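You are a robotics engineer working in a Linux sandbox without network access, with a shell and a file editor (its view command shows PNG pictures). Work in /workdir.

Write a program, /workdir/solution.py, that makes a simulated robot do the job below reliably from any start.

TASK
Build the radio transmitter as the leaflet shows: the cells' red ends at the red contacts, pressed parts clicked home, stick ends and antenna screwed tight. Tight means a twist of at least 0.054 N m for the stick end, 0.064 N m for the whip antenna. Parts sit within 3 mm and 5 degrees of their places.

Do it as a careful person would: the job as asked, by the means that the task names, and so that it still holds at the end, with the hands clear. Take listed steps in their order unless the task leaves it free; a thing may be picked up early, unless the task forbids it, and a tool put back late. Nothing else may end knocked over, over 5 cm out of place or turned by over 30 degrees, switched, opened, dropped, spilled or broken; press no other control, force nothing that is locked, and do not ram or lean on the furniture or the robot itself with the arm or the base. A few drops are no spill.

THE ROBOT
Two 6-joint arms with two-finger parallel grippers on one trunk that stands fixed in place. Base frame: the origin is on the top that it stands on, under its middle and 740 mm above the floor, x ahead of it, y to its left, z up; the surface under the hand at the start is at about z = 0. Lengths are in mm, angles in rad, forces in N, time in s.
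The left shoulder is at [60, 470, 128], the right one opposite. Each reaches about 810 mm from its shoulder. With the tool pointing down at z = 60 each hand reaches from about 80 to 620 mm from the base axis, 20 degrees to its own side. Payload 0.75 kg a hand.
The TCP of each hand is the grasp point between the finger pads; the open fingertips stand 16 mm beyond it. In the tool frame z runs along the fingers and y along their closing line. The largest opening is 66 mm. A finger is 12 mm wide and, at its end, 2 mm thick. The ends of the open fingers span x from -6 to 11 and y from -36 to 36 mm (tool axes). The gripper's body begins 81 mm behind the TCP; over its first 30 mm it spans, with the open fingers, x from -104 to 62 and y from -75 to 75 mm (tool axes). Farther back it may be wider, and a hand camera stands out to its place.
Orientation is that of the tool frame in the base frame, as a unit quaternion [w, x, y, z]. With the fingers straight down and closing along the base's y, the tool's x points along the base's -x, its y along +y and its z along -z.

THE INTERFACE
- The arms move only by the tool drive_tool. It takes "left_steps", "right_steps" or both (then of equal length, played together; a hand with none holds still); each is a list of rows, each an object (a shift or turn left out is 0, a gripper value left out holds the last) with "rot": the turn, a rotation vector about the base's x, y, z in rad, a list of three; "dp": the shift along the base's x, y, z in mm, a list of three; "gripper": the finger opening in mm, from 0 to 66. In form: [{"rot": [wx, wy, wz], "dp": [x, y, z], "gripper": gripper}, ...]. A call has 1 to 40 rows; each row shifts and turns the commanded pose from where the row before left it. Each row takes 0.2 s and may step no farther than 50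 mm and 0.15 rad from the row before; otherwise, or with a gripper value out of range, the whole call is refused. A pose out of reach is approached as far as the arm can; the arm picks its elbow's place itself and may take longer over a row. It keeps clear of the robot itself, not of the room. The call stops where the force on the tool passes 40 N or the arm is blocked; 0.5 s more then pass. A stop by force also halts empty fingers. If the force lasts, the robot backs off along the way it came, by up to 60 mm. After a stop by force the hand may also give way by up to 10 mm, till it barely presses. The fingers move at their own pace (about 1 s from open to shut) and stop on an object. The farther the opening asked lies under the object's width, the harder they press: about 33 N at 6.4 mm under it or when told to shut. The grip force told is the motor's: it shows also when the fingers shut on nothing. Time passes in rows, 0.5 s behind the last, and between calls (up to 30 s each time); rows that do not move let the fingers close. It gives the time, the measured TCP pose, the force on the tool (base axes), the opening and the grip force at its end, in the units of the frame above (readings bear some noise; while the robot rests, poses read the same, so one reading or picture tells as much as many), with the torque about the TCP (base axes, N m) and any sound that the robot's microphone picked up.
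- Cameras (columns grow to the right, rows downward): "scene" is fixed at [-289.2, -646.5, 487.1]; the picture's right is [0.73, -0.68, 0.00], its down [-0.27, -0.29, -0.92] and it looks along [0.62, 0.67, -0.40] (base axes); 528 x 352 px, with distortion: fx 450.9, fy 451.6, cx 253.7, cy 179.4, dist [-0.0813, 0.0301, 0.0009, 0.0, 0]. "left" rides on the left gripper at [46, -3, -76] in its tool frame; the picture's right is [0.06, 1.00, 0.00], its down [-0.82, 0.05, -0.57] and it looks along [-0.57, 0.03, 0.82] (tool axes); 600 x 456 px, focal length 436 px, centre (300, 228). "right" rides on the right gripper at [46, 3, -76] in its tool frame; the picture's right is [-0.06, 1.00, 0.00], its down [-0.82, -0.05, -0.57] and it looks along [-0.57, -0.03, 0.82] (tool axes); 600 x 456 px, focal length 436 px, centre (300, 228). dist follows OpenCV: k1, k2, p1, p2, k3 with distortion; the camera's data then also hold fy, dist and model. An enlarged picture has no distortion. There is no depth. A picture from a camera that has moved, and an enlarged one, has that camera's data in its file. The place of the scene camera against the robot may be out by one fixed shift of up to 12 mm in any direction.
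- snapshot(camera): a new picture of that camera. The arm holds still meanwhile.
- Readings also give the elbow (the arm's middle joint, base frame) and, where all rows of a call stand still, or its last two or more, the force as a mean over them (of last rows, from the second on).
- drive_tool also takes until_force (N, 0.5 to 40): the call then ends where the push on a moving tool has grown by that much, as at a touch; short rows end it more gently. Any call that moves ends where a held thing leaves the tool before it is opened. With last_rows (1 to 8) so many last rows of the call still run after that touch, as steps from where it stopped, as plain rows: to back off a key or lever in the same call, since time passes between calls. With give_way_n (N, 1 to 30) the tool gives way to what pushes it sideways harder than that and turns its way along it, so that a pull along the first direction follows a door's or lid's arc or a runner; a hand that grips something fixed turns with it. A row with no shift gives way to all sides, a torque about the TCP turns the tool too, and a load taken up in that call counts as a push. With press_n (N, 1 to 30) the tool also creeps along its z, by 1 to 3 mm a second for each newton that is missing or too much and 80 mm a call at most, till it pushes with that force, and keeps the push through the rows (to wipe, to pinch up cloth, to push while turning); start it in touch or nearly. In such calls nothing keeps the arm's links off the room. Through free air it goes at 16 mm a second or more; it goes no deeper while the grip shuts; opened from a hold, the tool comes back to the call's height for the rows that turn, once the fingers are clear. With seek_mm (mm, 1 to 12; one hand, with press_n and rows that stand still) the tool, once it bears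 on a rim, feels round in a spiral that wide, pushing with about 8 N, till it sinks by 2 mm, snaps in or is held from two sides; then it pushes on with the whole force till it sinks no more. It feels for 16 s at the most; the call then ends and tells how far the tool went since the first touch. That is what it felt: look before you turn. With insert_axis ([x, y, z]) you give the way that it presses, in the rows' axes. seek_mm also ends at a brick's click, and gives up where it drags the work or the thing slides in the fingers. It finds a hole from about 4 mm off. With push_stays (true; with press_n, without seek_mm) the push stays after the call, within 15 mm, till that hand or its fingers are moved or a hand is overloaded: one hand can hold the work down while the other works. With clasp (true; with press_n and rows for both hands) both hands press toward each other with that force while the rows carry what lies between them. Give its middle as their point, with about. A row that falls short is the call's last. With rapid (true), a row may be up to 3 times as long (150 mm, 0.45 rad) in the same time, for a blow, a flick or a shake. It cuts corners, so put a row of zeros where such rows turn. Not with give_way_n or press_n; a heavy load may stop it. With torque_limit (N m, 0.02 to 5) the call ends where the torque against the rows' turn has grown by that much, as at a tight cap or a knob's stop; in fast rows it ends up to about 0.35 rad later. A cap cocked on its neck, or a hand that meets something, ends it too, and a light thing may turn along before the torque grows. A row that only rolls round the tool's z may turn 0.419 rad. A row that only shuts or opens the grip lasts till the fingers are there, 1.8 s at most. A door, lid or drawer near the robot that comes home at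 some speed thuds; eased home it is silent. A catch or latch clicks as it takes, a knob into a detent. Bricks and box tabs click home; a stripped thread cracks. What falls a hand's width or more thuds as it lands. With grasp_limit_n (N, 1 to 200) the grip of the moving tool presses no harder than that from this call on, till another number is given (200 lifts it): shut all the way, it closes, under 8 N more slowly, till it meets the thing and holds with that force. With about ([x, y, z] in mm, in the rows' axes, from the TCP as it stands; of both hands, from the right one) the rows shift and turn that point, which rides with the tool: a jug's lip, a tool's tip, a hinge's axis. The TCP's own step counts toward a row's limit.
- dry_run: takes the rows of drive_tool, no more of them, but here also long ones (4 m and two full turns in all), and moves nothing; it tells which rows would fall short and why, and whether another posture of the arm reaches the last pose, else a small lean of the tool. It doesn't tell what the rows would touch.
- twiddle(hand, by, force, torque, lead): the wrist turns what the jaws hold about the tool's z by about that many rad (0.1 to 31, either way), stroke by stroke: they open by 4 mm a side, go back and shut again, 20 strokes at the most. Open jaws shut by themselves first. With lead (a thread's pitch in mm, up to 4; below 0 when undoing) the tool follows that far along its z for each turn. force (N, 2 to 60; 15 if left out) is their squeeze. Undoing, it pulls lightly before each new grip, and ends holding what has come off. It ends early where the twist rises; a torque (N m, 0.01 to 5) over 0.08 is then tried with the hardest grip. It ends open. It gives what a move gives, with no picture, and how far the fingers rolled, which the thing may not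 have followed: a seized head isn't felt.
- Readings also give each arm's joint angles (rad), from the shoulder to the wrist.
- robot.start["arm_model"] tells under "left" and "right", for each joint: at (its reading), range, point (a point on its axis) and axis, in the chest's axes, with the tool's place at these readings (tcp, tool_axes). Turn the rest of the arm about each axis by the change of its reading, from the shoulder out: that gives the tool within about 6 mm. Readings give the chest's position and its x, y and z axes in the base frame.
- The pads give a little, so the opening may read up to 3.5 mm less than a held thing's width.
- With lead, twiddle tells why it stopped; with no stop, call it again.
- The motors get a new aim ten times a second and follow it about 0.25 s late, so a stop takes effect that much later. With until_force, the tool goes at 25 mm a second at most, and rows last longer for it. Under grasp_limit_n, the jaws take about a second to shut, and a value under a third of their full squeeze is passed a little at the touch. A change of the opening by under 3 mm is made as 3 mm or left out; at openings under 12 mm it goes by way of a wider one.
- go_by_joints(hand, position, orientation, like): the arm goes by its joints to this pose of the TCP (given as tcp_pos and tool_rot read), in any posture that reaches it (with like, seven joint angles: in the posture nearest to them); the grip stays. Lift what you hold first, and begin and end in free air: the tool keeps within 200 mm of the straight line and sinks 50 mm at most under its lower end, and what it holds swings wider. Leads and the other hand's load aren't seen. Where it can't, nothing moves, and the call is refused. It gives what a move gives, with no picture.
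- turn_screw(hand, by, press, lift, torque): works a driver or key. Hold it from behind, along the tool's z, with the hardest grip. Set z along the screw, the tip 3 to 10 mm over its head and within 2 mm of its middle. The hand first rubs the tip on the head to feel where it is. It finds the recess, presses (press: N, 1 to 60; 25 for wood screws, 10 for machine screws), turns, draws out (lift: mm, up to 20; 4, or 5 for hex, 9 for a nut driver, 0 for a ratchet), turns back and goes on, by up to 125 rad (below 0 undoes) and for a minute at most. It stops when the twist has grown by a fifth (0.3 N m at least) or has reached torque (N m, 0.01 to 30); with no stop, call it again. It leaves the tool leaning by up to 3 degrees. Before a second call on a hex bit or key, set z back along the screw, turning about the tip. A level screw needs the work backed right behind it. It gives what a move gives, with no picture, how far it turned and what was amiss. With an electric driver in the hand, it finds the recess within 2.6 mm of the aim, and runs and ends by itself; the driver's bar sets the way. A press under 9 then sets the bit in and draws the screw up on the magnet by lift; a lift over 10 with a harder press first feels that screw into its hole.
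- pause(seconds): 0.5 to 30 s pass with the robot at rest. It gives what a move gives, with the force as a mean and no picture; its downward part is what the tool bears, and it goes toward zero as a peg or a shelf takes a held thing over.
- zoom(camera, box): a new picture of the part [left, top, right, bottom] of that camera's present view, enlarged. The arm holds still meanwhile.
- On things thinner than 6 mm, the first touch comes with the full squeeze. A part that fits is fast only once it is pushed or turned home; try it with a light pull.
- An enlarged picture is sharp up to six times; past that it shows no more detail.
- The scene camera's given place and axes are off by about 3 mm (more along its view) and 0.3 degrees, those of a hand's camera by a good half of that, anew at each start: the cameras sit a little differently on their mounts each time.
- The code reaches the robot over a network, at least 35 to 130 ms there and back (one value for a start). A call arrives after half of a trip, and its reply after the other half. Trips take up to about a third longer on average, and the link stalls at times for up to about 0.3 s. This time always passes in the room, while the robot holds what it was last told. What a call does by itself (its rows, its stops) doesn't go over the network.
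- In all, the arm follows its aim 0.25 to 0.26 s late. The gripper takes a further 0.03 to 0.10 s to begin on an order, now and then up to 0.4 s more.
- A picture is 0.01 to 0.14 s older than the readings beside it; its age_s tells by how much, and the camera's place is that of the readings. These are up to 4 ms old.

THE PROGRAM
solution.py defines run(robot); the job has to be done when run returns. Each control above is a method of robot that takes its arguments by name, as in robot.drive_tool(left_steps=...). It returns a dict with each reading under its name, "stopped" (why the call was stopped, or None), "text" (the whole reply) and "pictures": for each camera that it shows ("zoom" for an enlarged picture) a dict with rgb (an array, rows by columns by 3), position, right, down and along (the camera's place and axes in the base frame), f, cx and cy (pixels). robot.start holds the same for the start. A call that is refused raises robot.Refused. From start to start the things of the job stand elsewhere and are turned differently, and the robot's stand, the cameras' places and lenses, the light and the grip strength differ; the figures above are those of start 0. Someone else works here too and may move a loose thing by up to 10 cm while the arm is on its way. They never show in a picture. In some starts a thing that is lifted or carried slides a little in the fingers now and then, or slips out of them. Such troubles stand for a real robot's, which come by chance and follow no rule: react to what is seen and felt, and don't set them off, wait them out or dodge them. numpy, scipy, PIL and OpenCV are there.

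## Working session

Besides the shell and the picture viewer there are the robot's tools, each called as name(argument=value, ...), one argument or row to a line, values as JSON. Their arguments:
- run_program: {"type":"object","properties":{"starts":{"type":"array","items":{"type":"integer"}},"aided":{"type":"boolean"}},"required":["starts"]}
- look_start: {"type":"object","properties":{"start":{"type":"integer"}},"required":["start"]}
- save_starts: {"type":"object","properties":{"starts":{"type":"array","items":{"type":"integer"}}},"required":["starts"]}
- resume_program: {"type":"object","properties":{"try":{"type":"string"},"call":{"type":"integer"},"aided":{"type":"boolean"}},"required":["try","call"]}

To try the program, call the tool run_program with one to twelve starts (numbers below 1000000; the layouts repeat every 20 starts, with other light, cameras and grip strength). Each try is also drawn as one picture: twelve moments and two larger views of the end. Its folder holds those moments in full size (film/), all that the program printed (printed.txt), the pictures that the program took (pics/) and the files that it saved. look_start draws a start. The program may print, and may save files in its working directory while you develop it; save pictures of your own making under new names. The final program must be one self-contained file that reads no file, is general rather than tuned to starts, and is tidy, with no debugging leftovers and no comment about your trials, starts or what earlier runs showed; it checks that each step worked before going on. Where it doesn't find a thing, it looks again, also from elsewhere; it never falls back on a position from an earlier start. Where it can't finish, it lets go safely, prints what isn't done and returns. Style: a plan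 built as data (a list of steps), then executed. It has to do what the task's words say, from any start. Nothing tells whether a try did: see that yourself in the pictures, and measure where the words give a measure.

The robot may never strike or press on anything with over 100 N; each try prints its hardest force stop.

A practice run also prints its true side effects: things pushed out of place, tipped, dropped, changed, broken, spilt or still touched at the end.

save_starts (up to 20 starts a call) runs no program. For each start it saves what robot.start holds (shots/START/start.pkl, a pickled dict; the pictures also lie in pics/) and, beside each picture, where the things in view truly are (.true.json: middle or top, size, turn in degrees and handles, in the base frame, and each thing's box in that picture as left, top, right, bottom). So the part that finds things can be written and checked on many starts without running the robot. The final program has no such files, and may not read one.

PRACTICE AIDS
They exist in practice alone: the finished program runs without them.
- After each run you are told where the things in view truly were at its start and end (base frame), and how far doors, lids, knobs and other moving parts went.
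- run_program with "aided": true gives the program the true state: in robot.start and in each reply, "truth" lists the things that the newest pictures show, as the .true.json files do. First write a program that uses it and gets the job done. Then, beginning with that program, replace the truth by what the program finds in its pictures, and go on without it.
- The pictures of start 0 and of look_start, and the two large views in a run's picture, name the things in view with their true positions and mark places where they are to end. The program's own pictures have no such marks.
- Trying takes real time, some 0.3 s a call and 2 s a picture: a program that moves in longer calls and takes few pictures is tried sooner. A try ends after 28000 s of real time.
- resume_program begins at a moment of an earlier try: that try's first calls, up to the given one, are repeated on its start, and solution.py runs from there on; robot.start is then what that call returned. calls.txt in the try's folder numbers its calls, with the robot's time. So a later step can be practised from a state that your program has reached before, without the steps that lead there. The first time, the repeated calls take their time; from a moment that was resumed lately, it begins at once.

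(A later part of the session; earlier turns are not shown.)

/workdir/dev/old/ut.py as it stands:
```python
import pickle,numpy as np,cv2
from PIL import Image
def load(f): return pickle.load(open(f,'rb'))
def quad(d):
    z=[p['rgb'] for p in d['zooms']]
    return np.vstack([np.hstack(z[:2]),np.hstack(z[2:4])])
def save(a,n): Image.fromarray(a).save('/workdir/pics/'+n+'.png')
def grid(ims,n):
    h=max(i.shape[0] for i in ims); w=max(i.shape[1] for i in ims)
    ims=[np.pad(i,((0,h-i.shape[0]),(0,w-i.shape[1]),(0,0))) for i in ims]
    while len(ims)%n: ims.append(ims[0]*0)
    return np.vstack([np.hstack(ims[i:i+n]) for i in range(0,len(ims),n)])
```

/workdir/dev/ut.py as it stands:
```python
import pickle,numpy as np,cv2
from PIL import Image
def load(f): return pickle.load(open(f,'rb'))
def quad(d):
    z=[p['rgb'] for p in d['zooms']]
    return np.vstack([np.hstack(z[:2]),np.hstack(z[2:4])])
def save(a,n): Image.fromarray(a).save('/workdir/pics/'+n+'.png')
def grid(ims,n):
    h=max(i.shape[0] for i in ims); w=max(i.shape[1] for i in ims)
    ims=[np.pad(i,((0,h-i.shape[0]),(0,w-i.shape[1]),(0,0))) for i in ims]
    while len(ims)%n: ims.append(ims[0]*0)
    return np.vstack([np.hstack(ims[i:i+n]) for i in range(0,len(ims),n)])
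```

run_program(
  starts=[91,92,93,94,95,96,101,102,103,104],
)

```text
start 91: the program ran to its end; ended at 1013 s after 817 calls; force stops 0; side effects: none; picture: runs/053_start91/film.png
truly, at the start (base frame, mm): transmitter case middle [273.0, 83.0, 22.0], turned 29.0 degrees; red gimbal middle [411.0, -154.0, 28.0], turned -92.0 degrees; blue gimbal middle [409.0, -234.0, 28.0], turned -92.0 degrees; face plate middle [387.0, 331.0, 19.0], turned -100.0 degrees; screen middle [279.0, 363.0, 12.0], turned -154.0 degrees; radio module middle [276.0, 278.0, 14.0], turned -89.0 degrees; stick end middle [342.0, -140.0, 16.0], turned -91.0 degrees; trim knob middle [294.0, -172.0, 13.0], turned -118.0 degrees; round cell middle [241.0, -120.0, 18.0], turned -7.0 degrees; stick end middle [348.0, -218.0, 11.0], turned 11.0 degrees; trim knob middle [333.0, -180.0, 13.0], turned 6.0 degrees; round cell middle [299.0, -212.0, 15.0], turned 159.0 degrees; whip antenna middle [408.0, -300.0, 40.0], turned -91.0 degrees; gimbal tray middle [340.0, -218.0, 8.0], turned -91.0 degrees; transmitter leaflet middle [619.0, 40.0, 133.0], turned -88.0 degrees; face plate tray middle [352.0, 337.0, 7.0], turned -100.0 degrees
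truly, at the end (base frame, mm): transmitter case middle [255.0, -13.0, 22.0], turned 176.0 degrees; red gimbal middle [303.0, -37.0, 28.0], turned 176.0 degrees; blue gimbal middle [203.0, -30.0, 28.0], turned 85.0 degrees; face plate middle [255.0, -13.0, 36.0], turned 176.0 degrees; screen middle [257.0, 23.0, 39.0], turned 175.0 degrees; stick end middle [203.0, -30.0, 52.0], turned -49.0 degrees; trim knob middle [325.0, -72.0, 43.0], turned -141.0 degrees; stick end middle [303.0, -37.0, 52.0], turned -8.0 degrees; trim knob middle [177.0, -62.0, 43.0], turned -140.0 degrees; whip antenna middle [251.0, -67.0, 71.0], turned 19.0 degrees; face plate tray middle [352.0, 337.0, 7.0], turned -100.0 degrees; gimbal tray middle [336.0, -223.0, 8.0], turned -92.0 degrees
set the case within reach: the case slipped out of the fingers
the transmitter is built

start 92: the program ran to its end; ended at 975 s after 831 calls; force stops 0; side effects: none; picture: runs/053_start92/film.png
truly, at the start (base frame, mm): transmitter case middle [385.0, 53.0, 22.0], turned -112.0 degrees; red gimbal middle [427.0, -151.0, 28.0], turned -93.0 degrees; blue gimbal middle [430.0, -213.0, 28.0], turned -89.0 degrees; face plate middle [410.0, 312.0, 19.0], turned -88.0 degrees; screen middle [295.0, 353.0, 12.0], turned -88.0 degrees; radio module middle [300.0, 258.0, 14.0], turned -88.0 degrees; stick end middle [358.0, -122.0, 16.0], turned -89.0 degrees; trim knob middle [399.0, -260.0, 13.0], turned 106.0 degrees; round cell middle [256.0, -99.0, 18.0], turned -28.0 degrees; stick end middle [359.0, -170.0, 16.0], turned -89.0 degrees; trim knob middle [269.0, -269.0, 13.0], turned 123.0 degrees; round cell middle [291.0, -190.0, 17.0], turned -76.0 degrees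; whip antenna middle [431.0, -279.0, 40.0], turned -89.0 degrees; gimbal tray middle [359.0, -200.0, 8.0], turned -89.0 degrees; face plate tray middle [374.0, 311.0, 7.0], turned -88.0 degrees; transmitter leaflet middle [624.0, 90.0, 133.0], turned -90.0 degrees
truly, at the end (base frame, mm): transmitter case middle [244.0, -2.0, 22.0], turned -179.0 degrees; red gimbal middle [294.0, -21.0, 28.0], turned -90.0 degrees; blue gimbal middle [194.0, -22.0, 28.0], turned 89.0 degrees; face plate middle [244.0, -2.0, 36.0], turned -179.0 degrees; screen middle [244.0, 34.0, 39.0], turned 1.0 degrees; stick end middle [194.0, -22.0, 52.0], turned 53.0 degrees; trim knob middle [318.0, -55.0, 43.0], turned 12.0 degrees; stick end middle [294.0, -21.0, 52.0], turned -43.0 degrees; trim knob middle [170.0, -57.0, 43.0], turned -59.0 degrees; whip antenna middle [244.0, -56.0, 71.0], turned -176.0 degrees; face plate tray middle [374.0, 311.0, 7.0], turned -88.0 degrees; gimbal tray middle [350.0, -209.0, 8.0], turned -87.0 degrees
the transmitter is built

start 93: the program ran to its end; ended at 990 s after 834 calls; force stops 0; side effects: none; picture: runs/053_start93/film.png
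truly, at the start (base frame, mm): transmitter case middle [348.0, 36.0, 22.0], turned 0.0 degrees; red gimbal middle [380.0, -206.0, 28.0], turned -105.0 degrees; blue gimbal middle [336.0, -282.0, 28.0], turned -79.0 degrees; face plate middle [338.0, 321.0, 20.0], turned 75.0 degrees; screen middle [196.0, 327.0, 12.0], turned 98.0 degrees; radio module middle [213.0, 219.0, 14.0], turned -92.0 degrees; stick end middle [354.0, -116.0, 6.0], turned -64.0 degrees; trim knob middle [431.0, -286.0, 8.0], turned -99.0 degrees; round cell middle [161.0, -144.0, 9.0], turned 133.0 degrees; stick end middle [273.0, -214.0, 11.0], turned 135.0 degrees; trim knob middle [339.0, -171.0, 13.0], turned 102.0 degrees; round cell middle [211.0, -284.0, 19.0], turned -105.0 degrees; whip antenna middle [342.0, -348.0, 40.0], turned -105.0 degrees; transmitter leaflet middle [560.0, 20.0, 133.0], turned -89.0 degrees; gimbal tray middle [295.0, -252.0, 8.0], turned -105.0 degrees; face plate tray middle [291.0, 266.0, 7.0], turned -92.0 degrees
truly, at the end (base frame, mm): transmitter case middle [249.0, -16.0, 22.0], turned 179.0 degrees; red gimbal middle [298.0, -37.0, 28.0], turned -2.0 degrees; blue gimbal middle [198.0, -35.0, 28.0], turned 0.0 degrees; face plate middle [249.0, -16.0, 36.0], turned 179.0 degrees; screen middle [249.0, 20.0, 39.0], turned 179.0 degrees; stick end middle [198.0, -35.0, 52.0], turned -23.0 degrees; trim knob middle [321.0, -72.0, 43.0], turned -98.0 degrees; stick end middle [298.0, -37.0, 52.0], turned -47.0 degrees; trim knob middle [173.0, -68.0, 43.0], turned -138.0 degrees; whip antenna middle [247.0, -70.0, 71.0], turned -106.0 degrees; face plate tray middle [289.0, 266.0, 7.0], turned -92.0 degrees; gimbal tray middle [293.0, -253.0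, 8.0], turned -106.0 degrees
the transmitter is built

start 94: the program ran to its end; ended at 1126 s after 904 calls; force stops 0; side effects: none; picture: runs/053_start94/film.png
truly, at the start (base frame, mm): transmitter case middle [368.0, 73.0, 22.0], turned -165.0 degrees; red gimbal middle [452.0, -161.0, 28.0], turned -90.0 degrees; blue gimbal middle [348.0, -258.0, 28.0], turned -14.0 degrees; face plate middle [370.0, 321.0, 19.0], turned -101.0 degrees; screen middle [260.0, 421.0, 12.0], turned 56.0 degrees; radio module middle [238.0, 331.0, 14.0], turned -12.0 degrees; stick end middle [351.0, -130.0, 12.0], turned 84.0 degrees; trim knob middle [483.0, -266.0, 13.0], turned -79.0 degrees; round cell middle [220.0, -176.0, 9.0], turned 175.0 degrees; stick end middle [369.0, -199.0, 12.0], turned -111.0 degrees; trim knob middle [242.0, -320.0, 8.0], turned -140.0 degrees; round cell middle [222.0, -265.0, 9.0], turned -3.0 degrees; whip antenna middle [452.0, -307.0, 40.0], turned -90.0 degrees; gimbal tray middle [382.0, -227.0, 8.0], turned -90.0 degrees; face plate tray middle [334.0, 328.0, 7.0], turned -101.0 degrees; transmitter leaflet middle [626.0, 19.0, 133.0], turned -90.0 degrees
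truly, at the end (base frame, mm): transmitter case middle [226.0, 35.0, 22.0], turned -170.0 degrees; red gimbal middle [279.0, 23.0, 28.0], turned -80.0 degrees; blue gimbal middle [181.0, 7.0, 28.0], turned -170.0 degrees; face plate middle [226.0, 35.0, 36.0], turned -170.0 degrees; screen middle [221.0, 70.0, 39.0], turned 10.0 degrees; stick end middle [279.0, 23.0, 52.0], turned 169.0 degrees; trim knob middle [162.0, -31.0, 43.0], turned 97.0 degrees; stick end middle [181.0, 7.0, 52.0], turned 123.0 degrees; trim knob middle [308.0, -6.0, 43.0], turned -172.0 degrees; whip antenna middle [235.0, -19.0, 71.0], turned -32.0 degrees; face plate tray middle [333.0, 328.0, 7.0], turned -101.0 degrees; gimbal tray middle [379.0, -229.0, 8.0], turned -91.0 degrees
second stick end: the stick end has moved
the transmitter is built

start 95: the program ran to its end; ended at 1079 s after 919 calls; force stops 0; side effects: none; picture: runs/053_start95/film.png
truly, at the start (base frame, mm): transmitter case middle [277.0, -3.0, 22.0], turned -86.0 degrees; red gimbal middle [390.0, -179.0, 28.0], turned -90.0 degrees; blue gimbal middle [390.0, -259.0, 28.0], turned -90.0 degrees; face plate middle [335.0, 242.0, 19.0], turned -99.0 degrees; screen middle [230.0, 305.0, 12.0], turned -99.0 degrees; radio module middle [165.0, 274.0, 9.0], turned 174.0 degrees; stick end middle [342.0, -163.0, 12.0], turned 69.0 degrees; trim knob middle [312.0, -178.0, 13.0], turned -124.0 degrees; round cell middle [167.0, -181.0, 9.0], turned -178.0 degrees; stick end middle [294.0, -232.0, 12.0], turned -48.0 degrees; trim knob middle [427.0, -292.0, 13.0], turned -153.0 degrees; round cell middle [176.0, -322.0, 9.0], turned 90.0 degrees; whip antenna middle [390.0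, -325.0, 40.0], turned -90.0 degrees; gimbal tray middle [320.0, -245.0, 8.0], turned -90.0 degrees; face plate tray middle [299.0, 248.0, 7.0], turned -99.0 degrees; transmitter leaflet middle [558.0, 18.0, 133.0], turned -89.0 degrees
truly, at the end (base frame, mm): transmitter case middle [253.0, -14.0, 22.0], turned 94.0 degrees; red gimbal middle [236.0, -66.0, 28.0], turned 3.0 degrees; blue gimbal middle [230.0, 34.0, 28.0], turned 94.0 degrees; face plate middle [253.0, -14.0, 36.0], turned 94.0 degrees; screen middle [289.0, -12.0, 39.0], turned -86.0 degrees; stick end middle [236.0, -66.0, 52.0], turned 159.0 degrees; trim knob middle [195.0, 56.0, 43.0], turned 59.0 degrees; stick end middle [230.0, 34.0, 52.0], turned -63.0 degrees; trim knob middle [204.0, -92.0, 43.0], turned 36.0 degrees; whip antenna middle [199.0, -18.0, 71.0], turned -101.0 degrees; face plate tray middle [299.0, 248.0, 7.0], turned -99.0 degrees; gimbal tray middle [317.0, -246.0, 8.0], turned -91.0 degrees
first trim knob: the fingers don't get hold of the trim knob
first stick end: the stick end has moved
the transmitter is built

start 96: the program ran to its end; ended at 1005 s after 823 calls; force stops 0; side effects: none; picture: runs/053_start96/film.png
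truly, at the start (base frame, mm): transmitter case middle [359.0, 42.0, 22.0], turned 97.0 degrees; red gimbal middle [321.0, -276.0, 28.0], turned 18.0 degrees; blue gimbal middle [422.0, -212.0, 28.0], turned -90.0 degrees; face plate middle [385.0, 308.0, 19.0], turned -93.0 degrees; screen middle [274.0, 359.0, 12.0], turned -93.0 degrees; radio module middle [265.0, 286.0, 14.0], turned -62.0 degrees; stick end middle [322.0, -154.0, 11.0], turned -29.0 degrees; trim knob middle [216.0, -237.0, 8.0], turned 174.0 degrees; round cell middle [217.0, -169.0, 9.0], turned 86.0 degrees; stick end middle [352.0, -168.0, 16.0], turned -90.0 degrees; trim knob middle [216.0, -102.0, 8.0], turned 98.0 degrees; round cell middle [283.0, -191.0, 17.0], turned -84.0 degrees; whip antenna middle [422.0, -278.0, 40.0], turned -90.0 degrees; gimbal tray middle [352.0, -198.0, 8.0], turned -90.0 degrees; transmitter leaflet middle [602.0, 19.0, 133.0], turned -93.0 degrees; face plate tray middle [349.0, 310.0, 7.0], turned -93.0 degrees
truly, at the end (base frame, mm): transmitter case middle [234.0, -5.0, 22.0], turned 178.0 degrees; red gimbal middle [283.0, -27.0, 28.0], turned 178.0 degrees; blue gimbal middle [183.0, -24.0, 28.0], turned 88.0 degrees; face plate middle [234.0, -5.0, 36.0], turned 178.0 degrees; screen middle [235.0, 31.0, 39.0], turned -2.0 degrees; stick end middle [283.0, -27.0, 52.0], turned -47.0 degrees; trim knob middle [158.0, -57.0, 43.0], turned -27.0 degrees; stick end middle [183.0, -24.0, 52.0], turned 42.0 degrees; trim knob middle [306.0, -61.0, 43.0], turned 73.0 degrees; whip antenna middle [232.0, -59.0, 71.0], turned 170.0 degrees; face plate tray middle [349.0, 310.0, 7.0], turned -93.0 degrees; gimbal tray middle [345.0, -204.0, 8.0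], turned -90.0 degrees
red gimbal: the case is not where it was
red gimbal: the case is not where it was
the transmitter is built

start 101: the program ran to its end; ended at 510 s after 441 calls; force stops 5, the hardest at 40 N; side effects: kr face is still touched; kr screen is still touched; kr case does not stay where it was left; kr gimbal1 does not stay where it was left; kr module does not stay where it was left; kr face does not stay where it was left; picture: runs/053_start101/film.png
truly, at the start (base frame, mm): transmitter case middle [235.0, -2.0, 22.0], turned -127.0 degrees; red gimbal middle [364.0, -188.0, 28.0], turned -91.0 degrees; blue gimbal middle [362.0, -268.0, 28.0], turned -91.0 degrees; face plate middle [300.0, 261.0, 19.0], turned -85.0 degrees; screen middle [183.0, 295.0, 12.0], turned -85.0 degrees; radio module middle [206.0, 190.0, 14.0], turned -130.0 degrees; stick end middle [294.0, -174.0, 16.0], turned -91.0 degrees; trim knob middle [275.0, -312.0, 13.0], turned -26.0 degrees; round cell middle [191.0, -277.0, 15.0], turned -80.0 degrees; stick end middle [262.0, -207.0, 12.0], turned 73.0 degrees; trim knob middle [431.0, -348.0, 8.0], turned 24.0 degrees; round cell middle [208.0, -353.0, 18.0], turned 31.0 degrees; whip antenna middle [361.0, -334.0, 40.0], turned -91.0 degrees; gimbal tray middle [293.0, -252.0, 8.0], turned -91.0 degrees; transmitter leaflet middle [537.0, -95.0, 133.0], turned -88.0 degrees; face plate tray middle [265.0, 257.0, 7.0], turned -85.0 degrees
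truly, at the end (base frame, mm): transmitter case middle [210.0, 448.0, 179.0], turned 91.0 degrees; blue gimbal middle [190.0, 489.0, 206.0], turned -89.0 degrees; face plate middle [210.0, 441.0, 192.0], turned 91.0 degrees; screen middle [246.0, 441.0, 195.0], turned -89.0 degrees; stick end middle [294.0, -174.0, 16.0], turned -91.0 degrees; trim knob middle [275.0, -312.0, 13.0], turned -26.0 degrees; stick end middle [263.0, -204.0, 11.0], turned 75.0 degrees; trim knob middle [431.0, -348.0, 8.0], turned 24.0 degrees; whip antenna middle [361.0, -334.0, 40.0], turned -91.0 degrees; gimbal tray middle [293.0, -252.0, 8.0], turned -91.0 degrees; face plate tray middle [265.0, 257.0, 7.0], turned -85.0 degrees; transmitter leaflet middle [537.0, -95.0, 133.0], turned -88.0 degrees
screen: the case is not where it was
screen: the left hand was held up on its way
screen: the left hand was held up on its way
screen: the left hand was held up on its way
screen: the left hand was held up on its way
screen: the left hand was held up on its way
not done: screen, first trim knob, second trim knob, first stick end, second stick end, whip antenna

start 102: the program ran to its end; ended at 1058 s after 881 calls; force stops 0; side effects: none; picture: runs/053_start102/film.png
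truly, at the start (base frame, mm): transmitter case middle [202.0, -57.0, 22.0], turned -34.0 degrees; red gimbal middle [341.0, -202.0, 28.0], turned -78.0 degrees; blue gimbal middle [357.0, -280.0, 28.0], turned -78.0 degrees; face plate middle [304.0, 304.0, 18.0], turned 36.0 degrees; screen middle [183.0, 196.0, 12.0], turned 123.0 degrees; radio module middle [223.0, 120.0, 14.0], turned 164.0 degrees; trim knob middle [430.0, -425.0, 8.0], turned 95.0 degrees; round cell middle [183.0, -214.0, 15.0], turned -132.0 degrees; stick end middle [244.0, -192.0, 11.0], turned -6.0 degrees; trim knob middle [256.0, -338.0, 13.0], turned 59.0 degrees; round cell middle [202.0, -356.0, 14.0], turned -68.0 degrees; whip antenna middle [371.0, -344.0, 40.0], turned -78.0 degrees; gimbal tray middle [286.0, -281.0, 8.0], turned -78.0 degrees; transmitter leaflet middle [557.0, -12.0, 133.0], turned -91.0 degrees; face plate tray middle [274.0, 212.0, 7.0], turned -76.0 degrees
truly, at the end (base frame, mm): transmitter case middle [263.0, -25.0, 22.0], turned 180.0 degrees; red gimbal middle [313.0, -45.0, 28.0], turned 0.0 degrees; blue gimbal middle [213.0, -45.0, 28.0], turned -1.0 degrees; face plate middle [263.0, -25.0, 36.0], turned 180.0 degrees; screen middle [263.0, 11.0, 39.0], turned 180.0 degrees; stick end middle [213.0, -45.0, 52.0], turned -135.0 degrees; trim knob middle [189.0, -79.0, 43.0], turned 117.0 degrees; stick end middle [313.0, -45.0, 52.0], turned -158.0 degrees; trim knob middle [337.0, -79.0, 43.0], turned 110.0 degrees; whip antenna middle [263.0, -79.0, 71.0], turned -97.0 degrees; gimbal tray middle [283.0, -282.0, 8.0], turned -78.0 degrees; face plate tray middle [274.0, 212.0, 7.0], turned -76.0 degrees
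blue gimbal: the blue gimbal has slid too far in the fingers
the transmitter is built

start 103: the program ran to its end; ended at 986 s after 861 calls; force stops 0; side effects: none; picture: runs/053_start103/film.png
truly, at the start (base frame, mm): transmitter case middle [340.0, 18.0, 22.0], turned -111.0 degrees; red gimbal middle [372.0, -186.0, 28.0], turned -90.0 degrees; blue gimbal middle [289.0, -328.0, 28.0], turned -78.0 degrees; face plate middle [322.0, 282.0, 19.0], turned -104.0 degrees; screen middle [223.0, 354.0, 12.0], turned -104.0 degrees; radio module middle [195.0, 293.0, 14.0], turned -38.0 degrees; stick end middle [268.0, -179.0, 12.0], turned 109.0 degrees; trim knob middle [299.0, -120.0, 8.0], turned -11.0 degrees; round cell middle [203.0, -178.0, 15.0], turned 76.0 degrees; stick end middle [302.0, -222.0, 16.0], turned -90.0 degrees; trim knob middle [165.0, -366.0, 8.0], turned -44.0 degrees; round cell middle [161.0, -272.0, 9.0], turned -90.0 degrees; whip antenna middle [372.0, -332.0, 40.0], turned -90.0 degrees; transmitter leaflet middle [561.0, 34.0, 133.0], turned -94.0 degrees; face plate tray middle [287.0, 291.0, 7.0], turned -104.0 degrees; gimbal tray middle [302.0, -252.0, 8.0], turned -90.0 degrees
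truly, at the end (base frame, mm): transmitter case middle [253.0, -14.0, 22.0], turned 179.0 degrees; red gimbal middle [303.0, -35.0, 28.0], turned 0.0 degrees; blue gimbal middle [203.0, -33.0, 28.0], turned -2.0 degrees; face plate middle [253.0, -14.0, 36.0], turned 178.0 degrees; screen middle [255.0, 22.0, 39.0], turned -2.0 degrees; trim knob middle [326.0, -70.0, 43.0], turned 50.0 degrees; trim knob middle [178.0, -66.0, 43.0], turned -91.0 degrees; whip antenna middle [252.0, -68.0, 71.0], turned -30.0 degrees; face plate tray middle [287.0, 291.0, 7.0], turned -104.0 degrees; gimbal tray middle [296.0, -257.0, 8.0], turned -90.0 degrees
red gimbal: the red gimbal has moved
the transmitter is built

start 104: the program ran to its end; ended at 1042 s after 876 calls; force stops 0; side effects: none; picture: runs/053_start104/film.png
truly, at the start (base frame, mm): transmitter case middle [346.0, 99.0, 22.0], turned -88.0 degrees; red gimbal middle [377.0, -127.0, 28.0], turned 87.0 degrees; blue gimbal middle [402.0, -213.0, 28.0], turned -93.0 degrees; face plate middle [398.0, 345.0, 19.0], turned -86.0 degrees; screen middle [274.0, 374.0, 12.0], turned -119.0 degrees; radio module middle [289.0, 288.0, 14.0], turned -86.0 degrees; stick end middle [298.0, -106.0, 11.0], turned -2.0 degrees; trim knob middle [285.0, -161.0, 13.0], turned -40.0 degrees; round cell middle [144.0, -122.0, 9.0], turned -113.0 degrees; stick end middle [359.0, -200.0, 11.0], turned 85.0 degrees; trim knob middle [423.0, -153.0, 13.0], turned 73.0 degrees; whip antenna middle [399.0, -279.0, 40.0], turned -93.0 degrees; gimbal tray middle [333.0, -196.0, 8.0], turned -93.0 degrees; face plate tray middle [362.0, 343.0, 7.0], turned -86.0 degrees; transmitter leaflet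 middle [620.0, 109.0, 133.0], turned -90.0 degrees
truly, at the end (base frame, mm): transmitter case middle [272.0, -5.0, 22.0], turned 178.0 degrees; red gimbal middle [321.0, -27.0, 28.0], turned 177.0 degrees; blue gimbal middle [221.0, -24.0, 28.0], turned 88.0 degrees; face plate middle [272.0, -5.0, 36.0], turned 178.0 degrees; screen middle [273.0, 31.0, 39.0], turned 177.0 degrees; stick end middle [321.0, -27.0, 52.0], turned -4.0 degrees; trim knob middle [196.0, -57.0, 43.0], turned -46.0 degrees; stick end middle [221.0, -24.0, 52.0], turned 156.0 degrees; trim knob middle [344.0, -62.0, 43.0], turned 71.0 degrees; whip antenna middle [270.0, -59.0, 71.0], turned 5.0 degrees; face plate tray middle [362.0, 343.0, 7.0], turned -86.0 degrees; gimbal tray middle [329.0, -197.0, 8.0], turned -94.0 degrees
the transmitter is built
```

View /workdir/runs/053_start101/film.png

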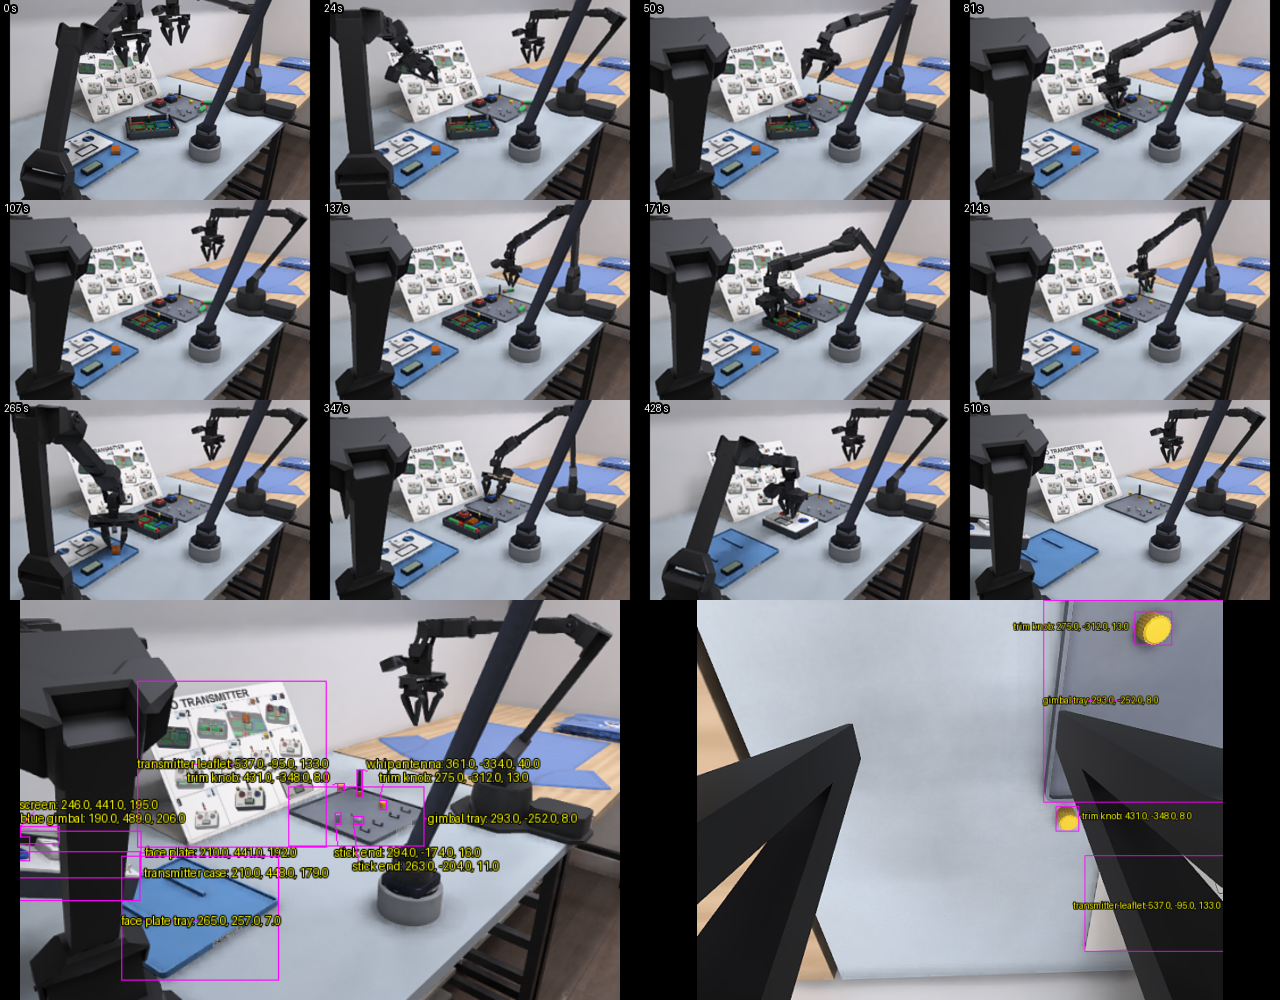

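View /workdir/runs/053_start103/film.png

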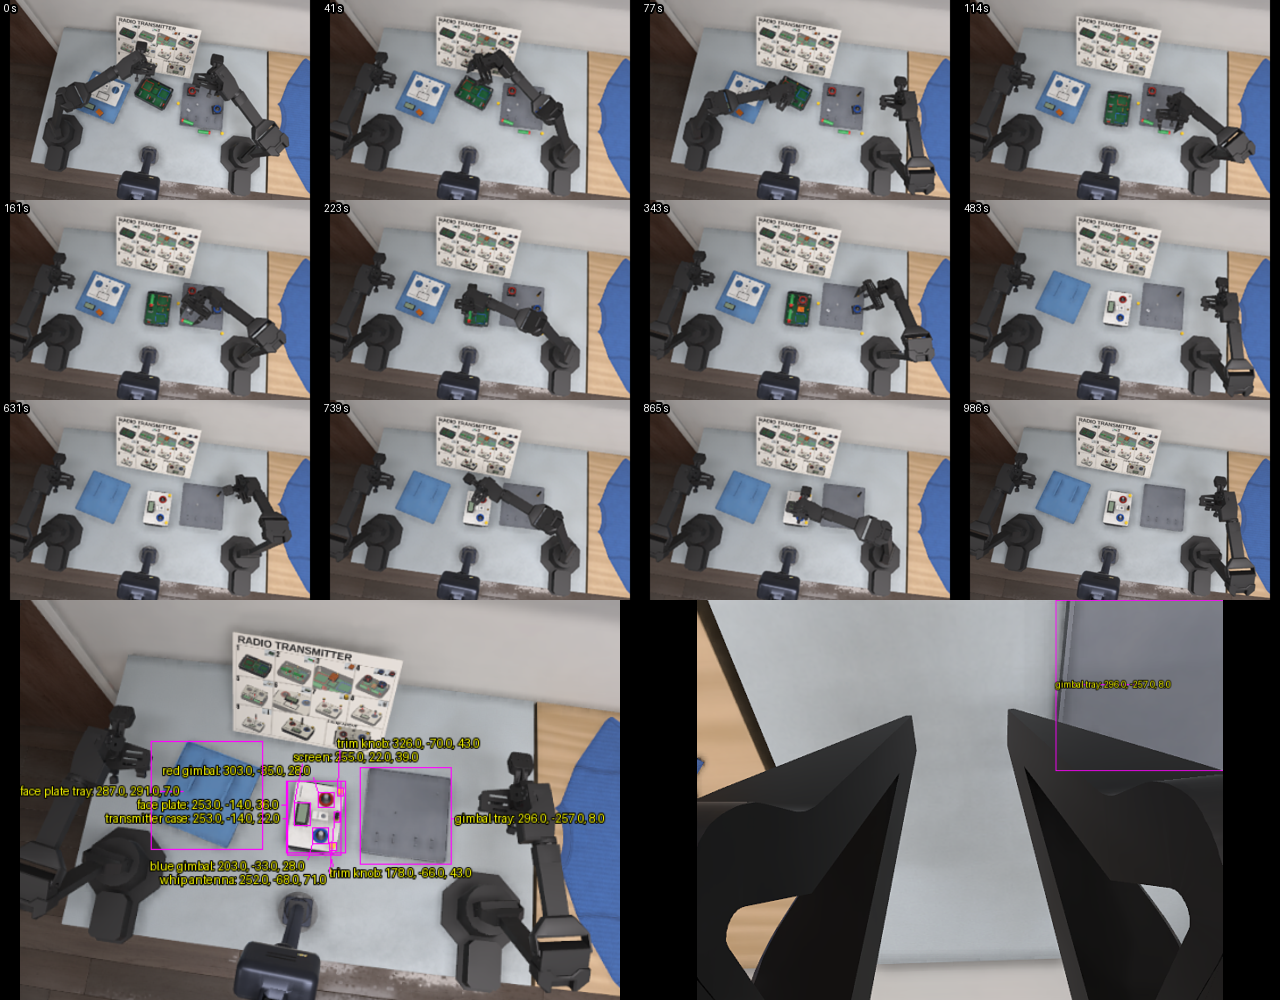

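```bash
cd /workdir; tail -75 runs/053_start101/calls.txt | cut -c1-220; ls runs/053_start101; ls runs/053_start101/pics | tail -24; ls runs/053_start103/pics | tail -12; cat dev/sheet.py
```

```text
367 424.6 s drive_tool
368 425.6 s drive_tool
369 426.6 s drive_tool
370 427.6 s drive_tool
371 428.5 s drive_tool
372 429.5 s drive_tool
373 430.6 s drive_tool
374 431.6 s drive_tool
375 432.7 s drive_tool
376 433.6 s drive_tool
377 434.6 s drive_tool
378 435.6 s drive_tool
379 437.1 s drive_tool
380 439.3 s drive_tool
381 439.4 s snapshot
382 439.6 s zoom
383 442.3 s drive_tool
384 445.3 s drive_tool
385 445.3 s zoom
386 448.1 s drive_tool
387 449.1 s drive_tool
388 449.2 s zoom
389 450.0 s drive_tool
390 450.8 s drive_tool
391 451.6 s drive_tool
392 453.2 s drive_tool
393 454.6 s drive_tool
394 456.1 s drive_tool
395 458.4 s drive_tool
396 459.4 s drive_tool
397 459.5 s zoom
398 459.6 s snapshot
399 460.5 s drive_tool
400 461.2 s drive_tool
401 462.0 s drive_tool
402 462.1 s zoom
403 462.2 s snapshot
404 463.0 s drive_tool
405 463.8 s drive_tool
406 464.6 s drive_tool
407 465.4 s drive_tool
408 466.4 s drive_tool
409 467.4 s drive_tool
410 468.5 s drive_tool
411 469.5 s drive_tool
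412 470.4 s drive_tool
413 471.4 s drive_tool
414 472.4 s drive_tool
415 473.4 s drive_tool
416 474.4 s drive_tool
417 475.3 s drive_tool
418 476.3 s drive_tool
419 477.2 s drive_tool
420 478.2 s drive_tool
421 480.2 s drive_tool
422 487.0 s drive_tool
423 487.1 s snapshot
424 489.0 s drive_tool
425 490.5 s drive_tool
426 490.6 s snapshot
427 492.7 s drive_tool
428 492.8 s snapshot
429 494.5 s drive_tool
430 495.5 s drive_tool
431 496.6 s drive_tool
432 497.6 s drive_tool
433 498.8 s drive_tool
434 500.0 s drive_tool
435 501.2 s drive_tool
436 502.2 s drive_tool
437 503.3 s drive_tool
438 504.3 s drive_tool
439 505.6 s drive_tool
440 508.8 s drive_tool
441 509.8 s drive_tool
calls.txt
film
film.png
pics
printed.txt
solution.py
399_left.json
399_left.png
423_left.json
423_left.png
424_zoom.json
424_zoom.png
427_zoom.json
427_zoom.png
430_zoom.json
430_zoom.png
440_zoom.json
440_zoom.png
441_left.json
441_left.png
445_zoom.json
445_zoom.png
446_left.json
446_left.png
467_left.json
467_left.png
470_left.json
470_left.png
472_left.json
472_left.png
860_right.json
860_right.png
874_right.json
874_right.png
887_right.json
887_right.png
901_right.json
901_right.png
914_right.json
914_right.png
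915_zoom.json
915_zoom.png
import sys,glob,cv2,numpy as np
from ut import grid
d=sys.argv[1]; n=int(sys.argv[2]); sc=float(sys.argv[3]); ims=[]
for k in sys.argv[4:]:
    for f in sorted(glob.glob(f'{d}/o{int(k):03d}_*.jpg') if k.isdigit() else glob.glob(f'{d}/{k}')):
        im=cv2.resize(cv2.imread(f),None,fx=sc,fy=sc,interpolation=cv2.INTER_AREA); cv2.putText(im,f.split('/')[-1][:-4],(4,14),0,.5,(0,0,255),1); ims.append(im)
cv2.imwrite('/workdir/pics/a.png',grid(ims,n))
```

```bash
cd /workdir/dev; python3 sheet.py ../runs/053_start101 3 0.7 'pics/42[7]_*.png' 'pics/430_*.png' 'pics/44[0-6]_*.png' 'pics/46*.png' 'pics/47*.png'; cp ../pics/a.png ../pics/b.png; python3 sheet.py ../runs/053_start103 2 0.8 'pics/91[45]_*.png'
```

```text
(no output)
```

View /workdir/pics/b.png

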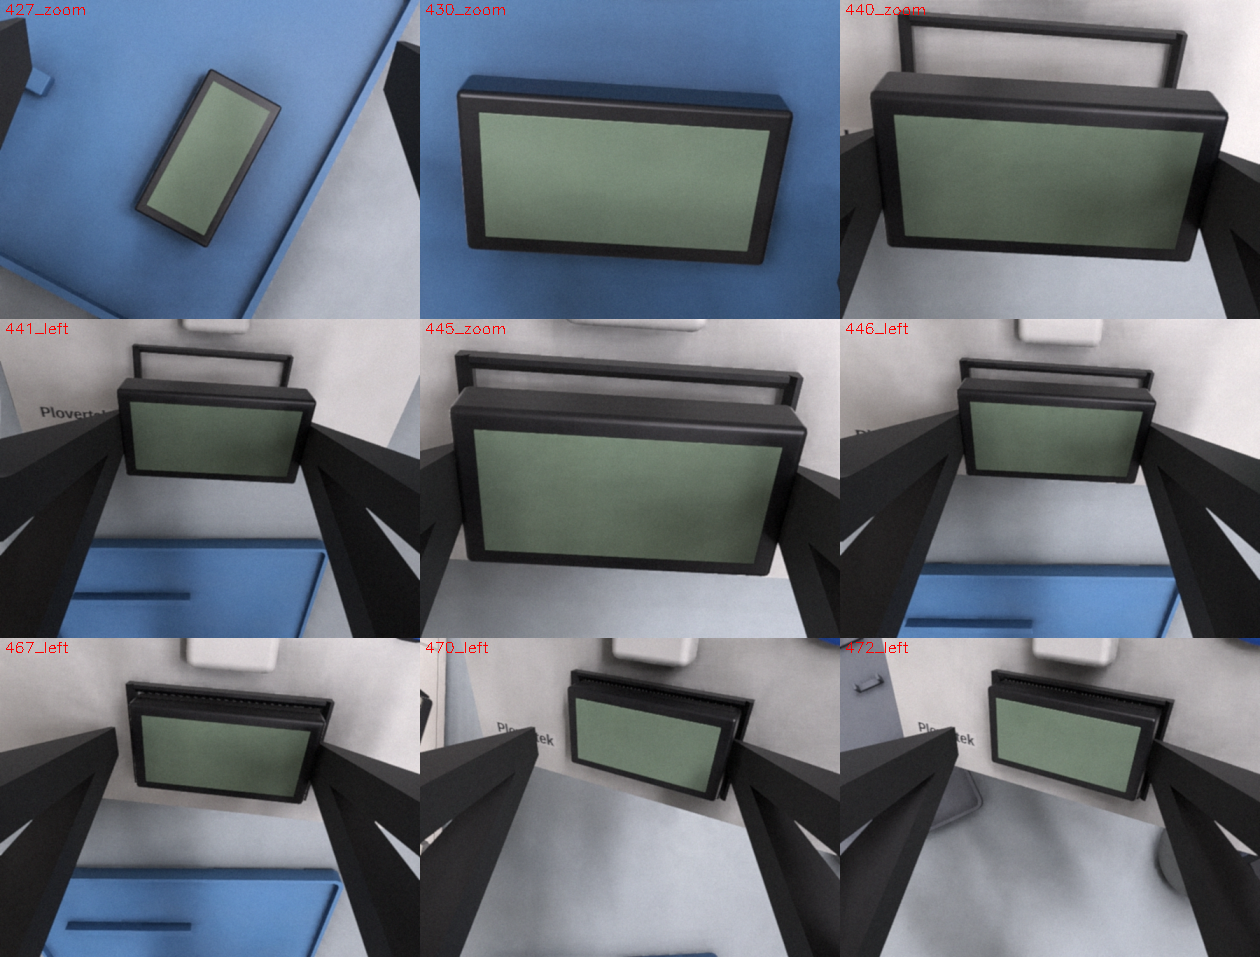

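View /workdir/pics/a.png

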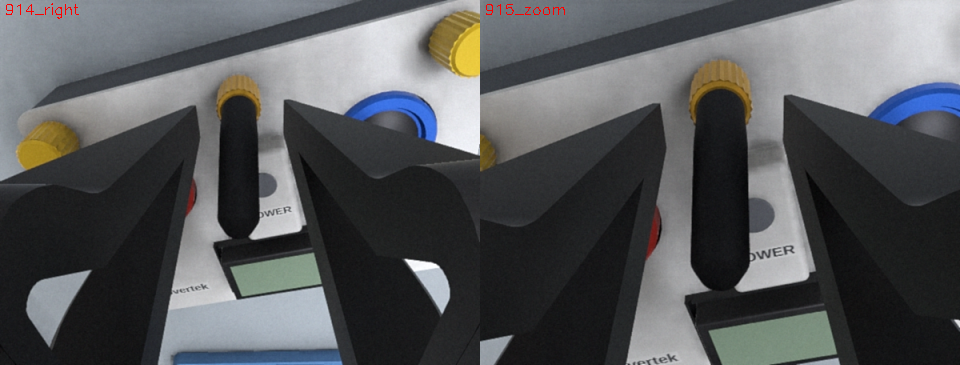

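```bash
cd /workdir; python3 - <<'P'
import glob,re,collections,numpy as np
for f in sorted(glob.glob('runs/0[4-5]*/log.txt')):
    L=open(f).read().splitlines(); step=''
    for i,l in enumerate(L):
        if l.startswith('====='): step=l[6:].split(' real')[0]; seq=[]
        if step!='screen': continue
        if l.startswith('choose'): w=l.split()[2]
        if l.startswith('in hand'): z=re.findall(r'\[([^]]*)\]',l)[1].split()[2]; seq=[]
        if l.lstrip().startswith('press '): seq.append((float(l.split()[1]),float(l.split()[2]),l.split()[-1]))
        if l.startswith('pressed'):
            print(f[5:17],w,'tip z %.1f'%(float(z)-16),l[8:22].ljust(14),' '.join('%d:%.1f'%s[:2] for s in seq[-9:]),seq[-1][2] if seq else '')
P
cd dev; python3 sheet.py ../runs/053_start103 3 0.6 $(cd ../runs/053_start103; ls pics/*.png | awk -F'[/_]' '$2>700 && $2<850' | tail -9)
```

```text
040_start54/ 29.8 tip z 3.7 -0.18 ['snap'] 1:1.0 3:1.0 5:1.0 7:0.8 9:0.9 11:0.9 13:0.8 15:0.7 17:-0.2 28.9
040_start55/ 29.8 tip z 3.6 -0.23 ['snap'] 2:0.7 4:0.7 6:0.9 8:0.9 10:0.9 12:0.8 14:0.8 15:0.8 17:-0.2 28.8
040_start56/ 29.8 tip z 4.0 -0.27 ['snap'] 1:0.9 2:0.9 5:0.8 7:0.8 9:0.7 11:0.7 13:0.4 14:-0.3 28.8
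040_start57/ 58 tip z 3.5 -0.06 ['snap'] 7:0.8 9:0.5 11:0.5 13:0.5 15:0.3 18:0.3 20:0.3 22:0.3 24:-0.1 56.8
040_start58/ 58 tip z 4.5 -0.71 ['snap'] 2:1.9 4:1.9 5:0.9 7:0.7 9:0.7 11:0.7 13:0.4 14:0.4 16:-0.7 56.8
040_start59/ 58 tip z 3.4 0.35 ['snap']  9:0.8 11:0.8 13:0.8 15:0.6 17:0.5 19:0.6 21:0.6 23:0.6 25:0.3 56.8
040_start60/ 29.8 tip z 3.7 -0.47 ['snap'] 2:0.7 4:0.8 5:0.6 7:0.7 8:0.6 10:0.6 12:0.4 13:0.4 14:-0.5 29.0
040_start65/ 29.8 tip z 3.5 -0.45 ['snap'] 1:1.0 2:0.9 4:0.9 6:0.8 8:0.7 10:0.7 12:0.6 13:-0.5 28.9
040_start67/ 29.8 tip z 4.1 -0.22 ['snap'] 1:1.4 2:1.3 4:1.2 6:0.9 8:0.8 10:0.7 11:-0.2 28.8
044_start61/ 58 tip z 4.4 -0.66 ['snap'] 4:2.1 5:1.2 7:1.0 9:0.9 11:0.9 13:0.6 14:0.5 16:0.4 18:-0.7 56.8
044_start62/ 58 tip z 4.2 -0.69 ['snap'] 1:4.4 2:2.9 3:2.8 5:2.8 7:2.7 7:0.1 8:0.2 10:-0.7 56.8
044_start63/ 58 tip z 4.3 -0.61 ['snap'] 1:2.1 3:2.0 4:0.8 5:0.7 7:0.6 9:0.5 11:0.5 13:0.3 14:-0.6 56.9
044_start66/ 58 tip z 3.6 -0.45 ['snap'] 1:1.9 2:1.1 3:0.9 5:0.6 7:0.6 9:0.4 10:0.2 12:-0.0 14:-0.5 56.8
044_start68/ 58 tip z 4.7 -0.18 ['snap'] 2:2.2 3:1.6 5:1.5 7:1.2 8:1.1 10:0.8 12:0.9 14:0.7 15:-0.2 57.0
044_start70/ 58 tip z 4.6 -0.85 ['snap'] 5:1.1 6:1.0 8:0.6 9:0.5 11:0.6 13:0.3 14:0.1 16:-0.1 17:-0.8 56.9
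044_start77/ 58 tip z 2.6 0.47 []        12:0.8 14:0.7 16:0.7 18:0.6 20:0.5 22:0.5 24:0.4 26:0.6 28:0.5 57.0
044_start77/ 58 tip z 7.9 -1.0 ['snap']  0:1.8 2:1.2 3:0.3 5:0.3 7:0.0 9:-0.0 10:-0.4 12:-0.4 14:-1.0 57.0
044_start78/ 58 tip z 3.6 -0.51 ['snap'] 2:2.1 3:2.0 4:0.6 5:0.5 7:0.5 9:0.6 11:0.5 13:0.3 14:-0.5 56.8
044_start79/ 58 tip z 3.2 -0.01 ['snap'] 4:0.8 6:0.8 8:0.7 9:0.6 11:0.6 13:0.6 15:0.4 17:0.4 19:-0.0 56.8
044_start80/ 29.8 tip z 3.4 0.04 ['snap']  1:0.7 3:0.7 4:0.7 6:0.5 8:0.5 9:0.6 11:0.5 13:0.4 14:0.0 28.9
050_start71/ 58 tip z 4.8 -1.21 ['snap'] 0:0.5 2:0.3 3:0.1 5:-0.0 7:-0.0 9:-0.3 11:-0.4 12:-1.2 56.8
050_start72/ 58 tip z 4.4 -0.41 ['snap'] 1:0.8 2:0.6 4:0.6 6:0.6 8:0.5 10:0.4 12:0.4 14:0.3 16:-0.4 56.7
050_start73/ 58 tip z 3.9 -0.52 ['snap'] 0:1.1 2:0.9 4:0.7 6:0.6 8:0.6 10:0.6 12:0.6 14:0.6 15:-0.5 56.9
050_start74/ 29.8 tip z 4.4 -0.84 ['snap'] 0:1.7 1:0.7 3:0.6 5:0.4 7:0.3 9:0.4 11:0.4 12:-0.8 28.8
050_start75/ 58 tip z 4.1 -0.03 ['snap'] 0:1.0 1:0.9 3:0.8 4:0.6 6:0.5 8:0.5 10:0.6 12:0.5 13:-0.0 56.8
050_start76/ 58 tip z 4.7 -0.77 ['snap'] 3:2.8 5:2.7 5:0.3 6:0.2 8:0.2 10:0.1 12:0.1 14:0.1 16:-0.8 56.9
050_start84/ 29.8 tip z 4.5 -0.9 ['snap']  0:0.5 2:0.4 4:0.5 6:0.3 8:0.2 10:0.2 12:0.1 13:-0.9 28.8
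050_start85/ 58 tip z 4.4 -1.14 ['snap'] 0:0.3 1:0.0 3:0.1 5:0.1 6:-0.0 8:-0.2 10:-0.1 12:-0.1 13:-1.1 56.8
050_start87/ 29.8 tip z 3.7 -0.27 ['snap'] 1:0.8 3:0.7 5:0.6 6:0.6 8:0.6 10:0.5 12:0.5 14:0.4 16:-0.3 28.8
051_start89/ 58 tip z 4.3 -0.67 ['snap'] 0:0.6 2:0.4 4:0.2 6:0.3 8:0.2 10:0.2 12:0.1 14:0.0 16:-0.7 57.0
052_start100 29.8 tip z 3.6 -1.02 ['snap'] 1:0.3 2:0.2 4:0.3 6:0.2 7:0.2 9:0.1 11:0.0 12:-0.1 13:-1.0 28.7
052_start81/ 58 tip z 3.8 -0.67 ['snap'] 1:0.9 2:0.8 4:0.8 6:0.6 8:0.4 10:0.4 12:0.4 14:0.2 15:-0.7 56.9
052_start82/ 58 tip z 5.1 -0.89 ['snap'] 0:0.4 2:0.3 4:0.3 6:0.2 7:0.2 9:0.2 11:0.1 12:-0.9 56.7
052_start83/ 58 tip z 4.7 -0.83 ['snap'] 2:0.8 4:0.8 6:0.8 8:0.7 10:0.7 11:0.5 13:0.4 15:0.4 16:-0.8 56.8
052_start86/ 58 tip z 5.4 -0.88 ['snap'] 1:0.5 2:0.5 4:0.4 6:0.4 8:0.3 10:0.3 12:0.4 14:0.1 15:-0.9 56.7
052_start88/ 58 tip z 5.5 -1.15 ['snap'] 0:0.7 2:0.4 4:0.3 5:0.3 7:0.0 9:-0.1 11:-0.1 13:0.1 14:-1.1 57.0
052_start90/ 58 tip z 4.6 -0.64 ['snap'] 2:0.4 4:0.5 6:0.4 8:0.3 9:0.2 11:0.2 13:0.0 15:0.1 16:-0.6 56.8
052_start97/ 58 tip z 4.0 -0.17 ['snap'] 1:0.9 2:0.9 4:0.8 6:0.8 9:0.8 11:0.8 13:0.6 14:-0.2 56.9
052_start98/ 58 tip z 4.9 -0.84 ['snap'] 1:0.6 2:0.5 4:0.3 6:0.3 8:0.4 10:0.3 12:-0.1 13:-0.1 15:-0.8 56.8
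052_start99/ 58 tip z 3.9 -0.18 ['snap'] 4:0.9 6:0.8 8:0.8 10:0.7 12:0.6 14:0.4 16:0.4 18:0.3 19:-0.2 56.8
```

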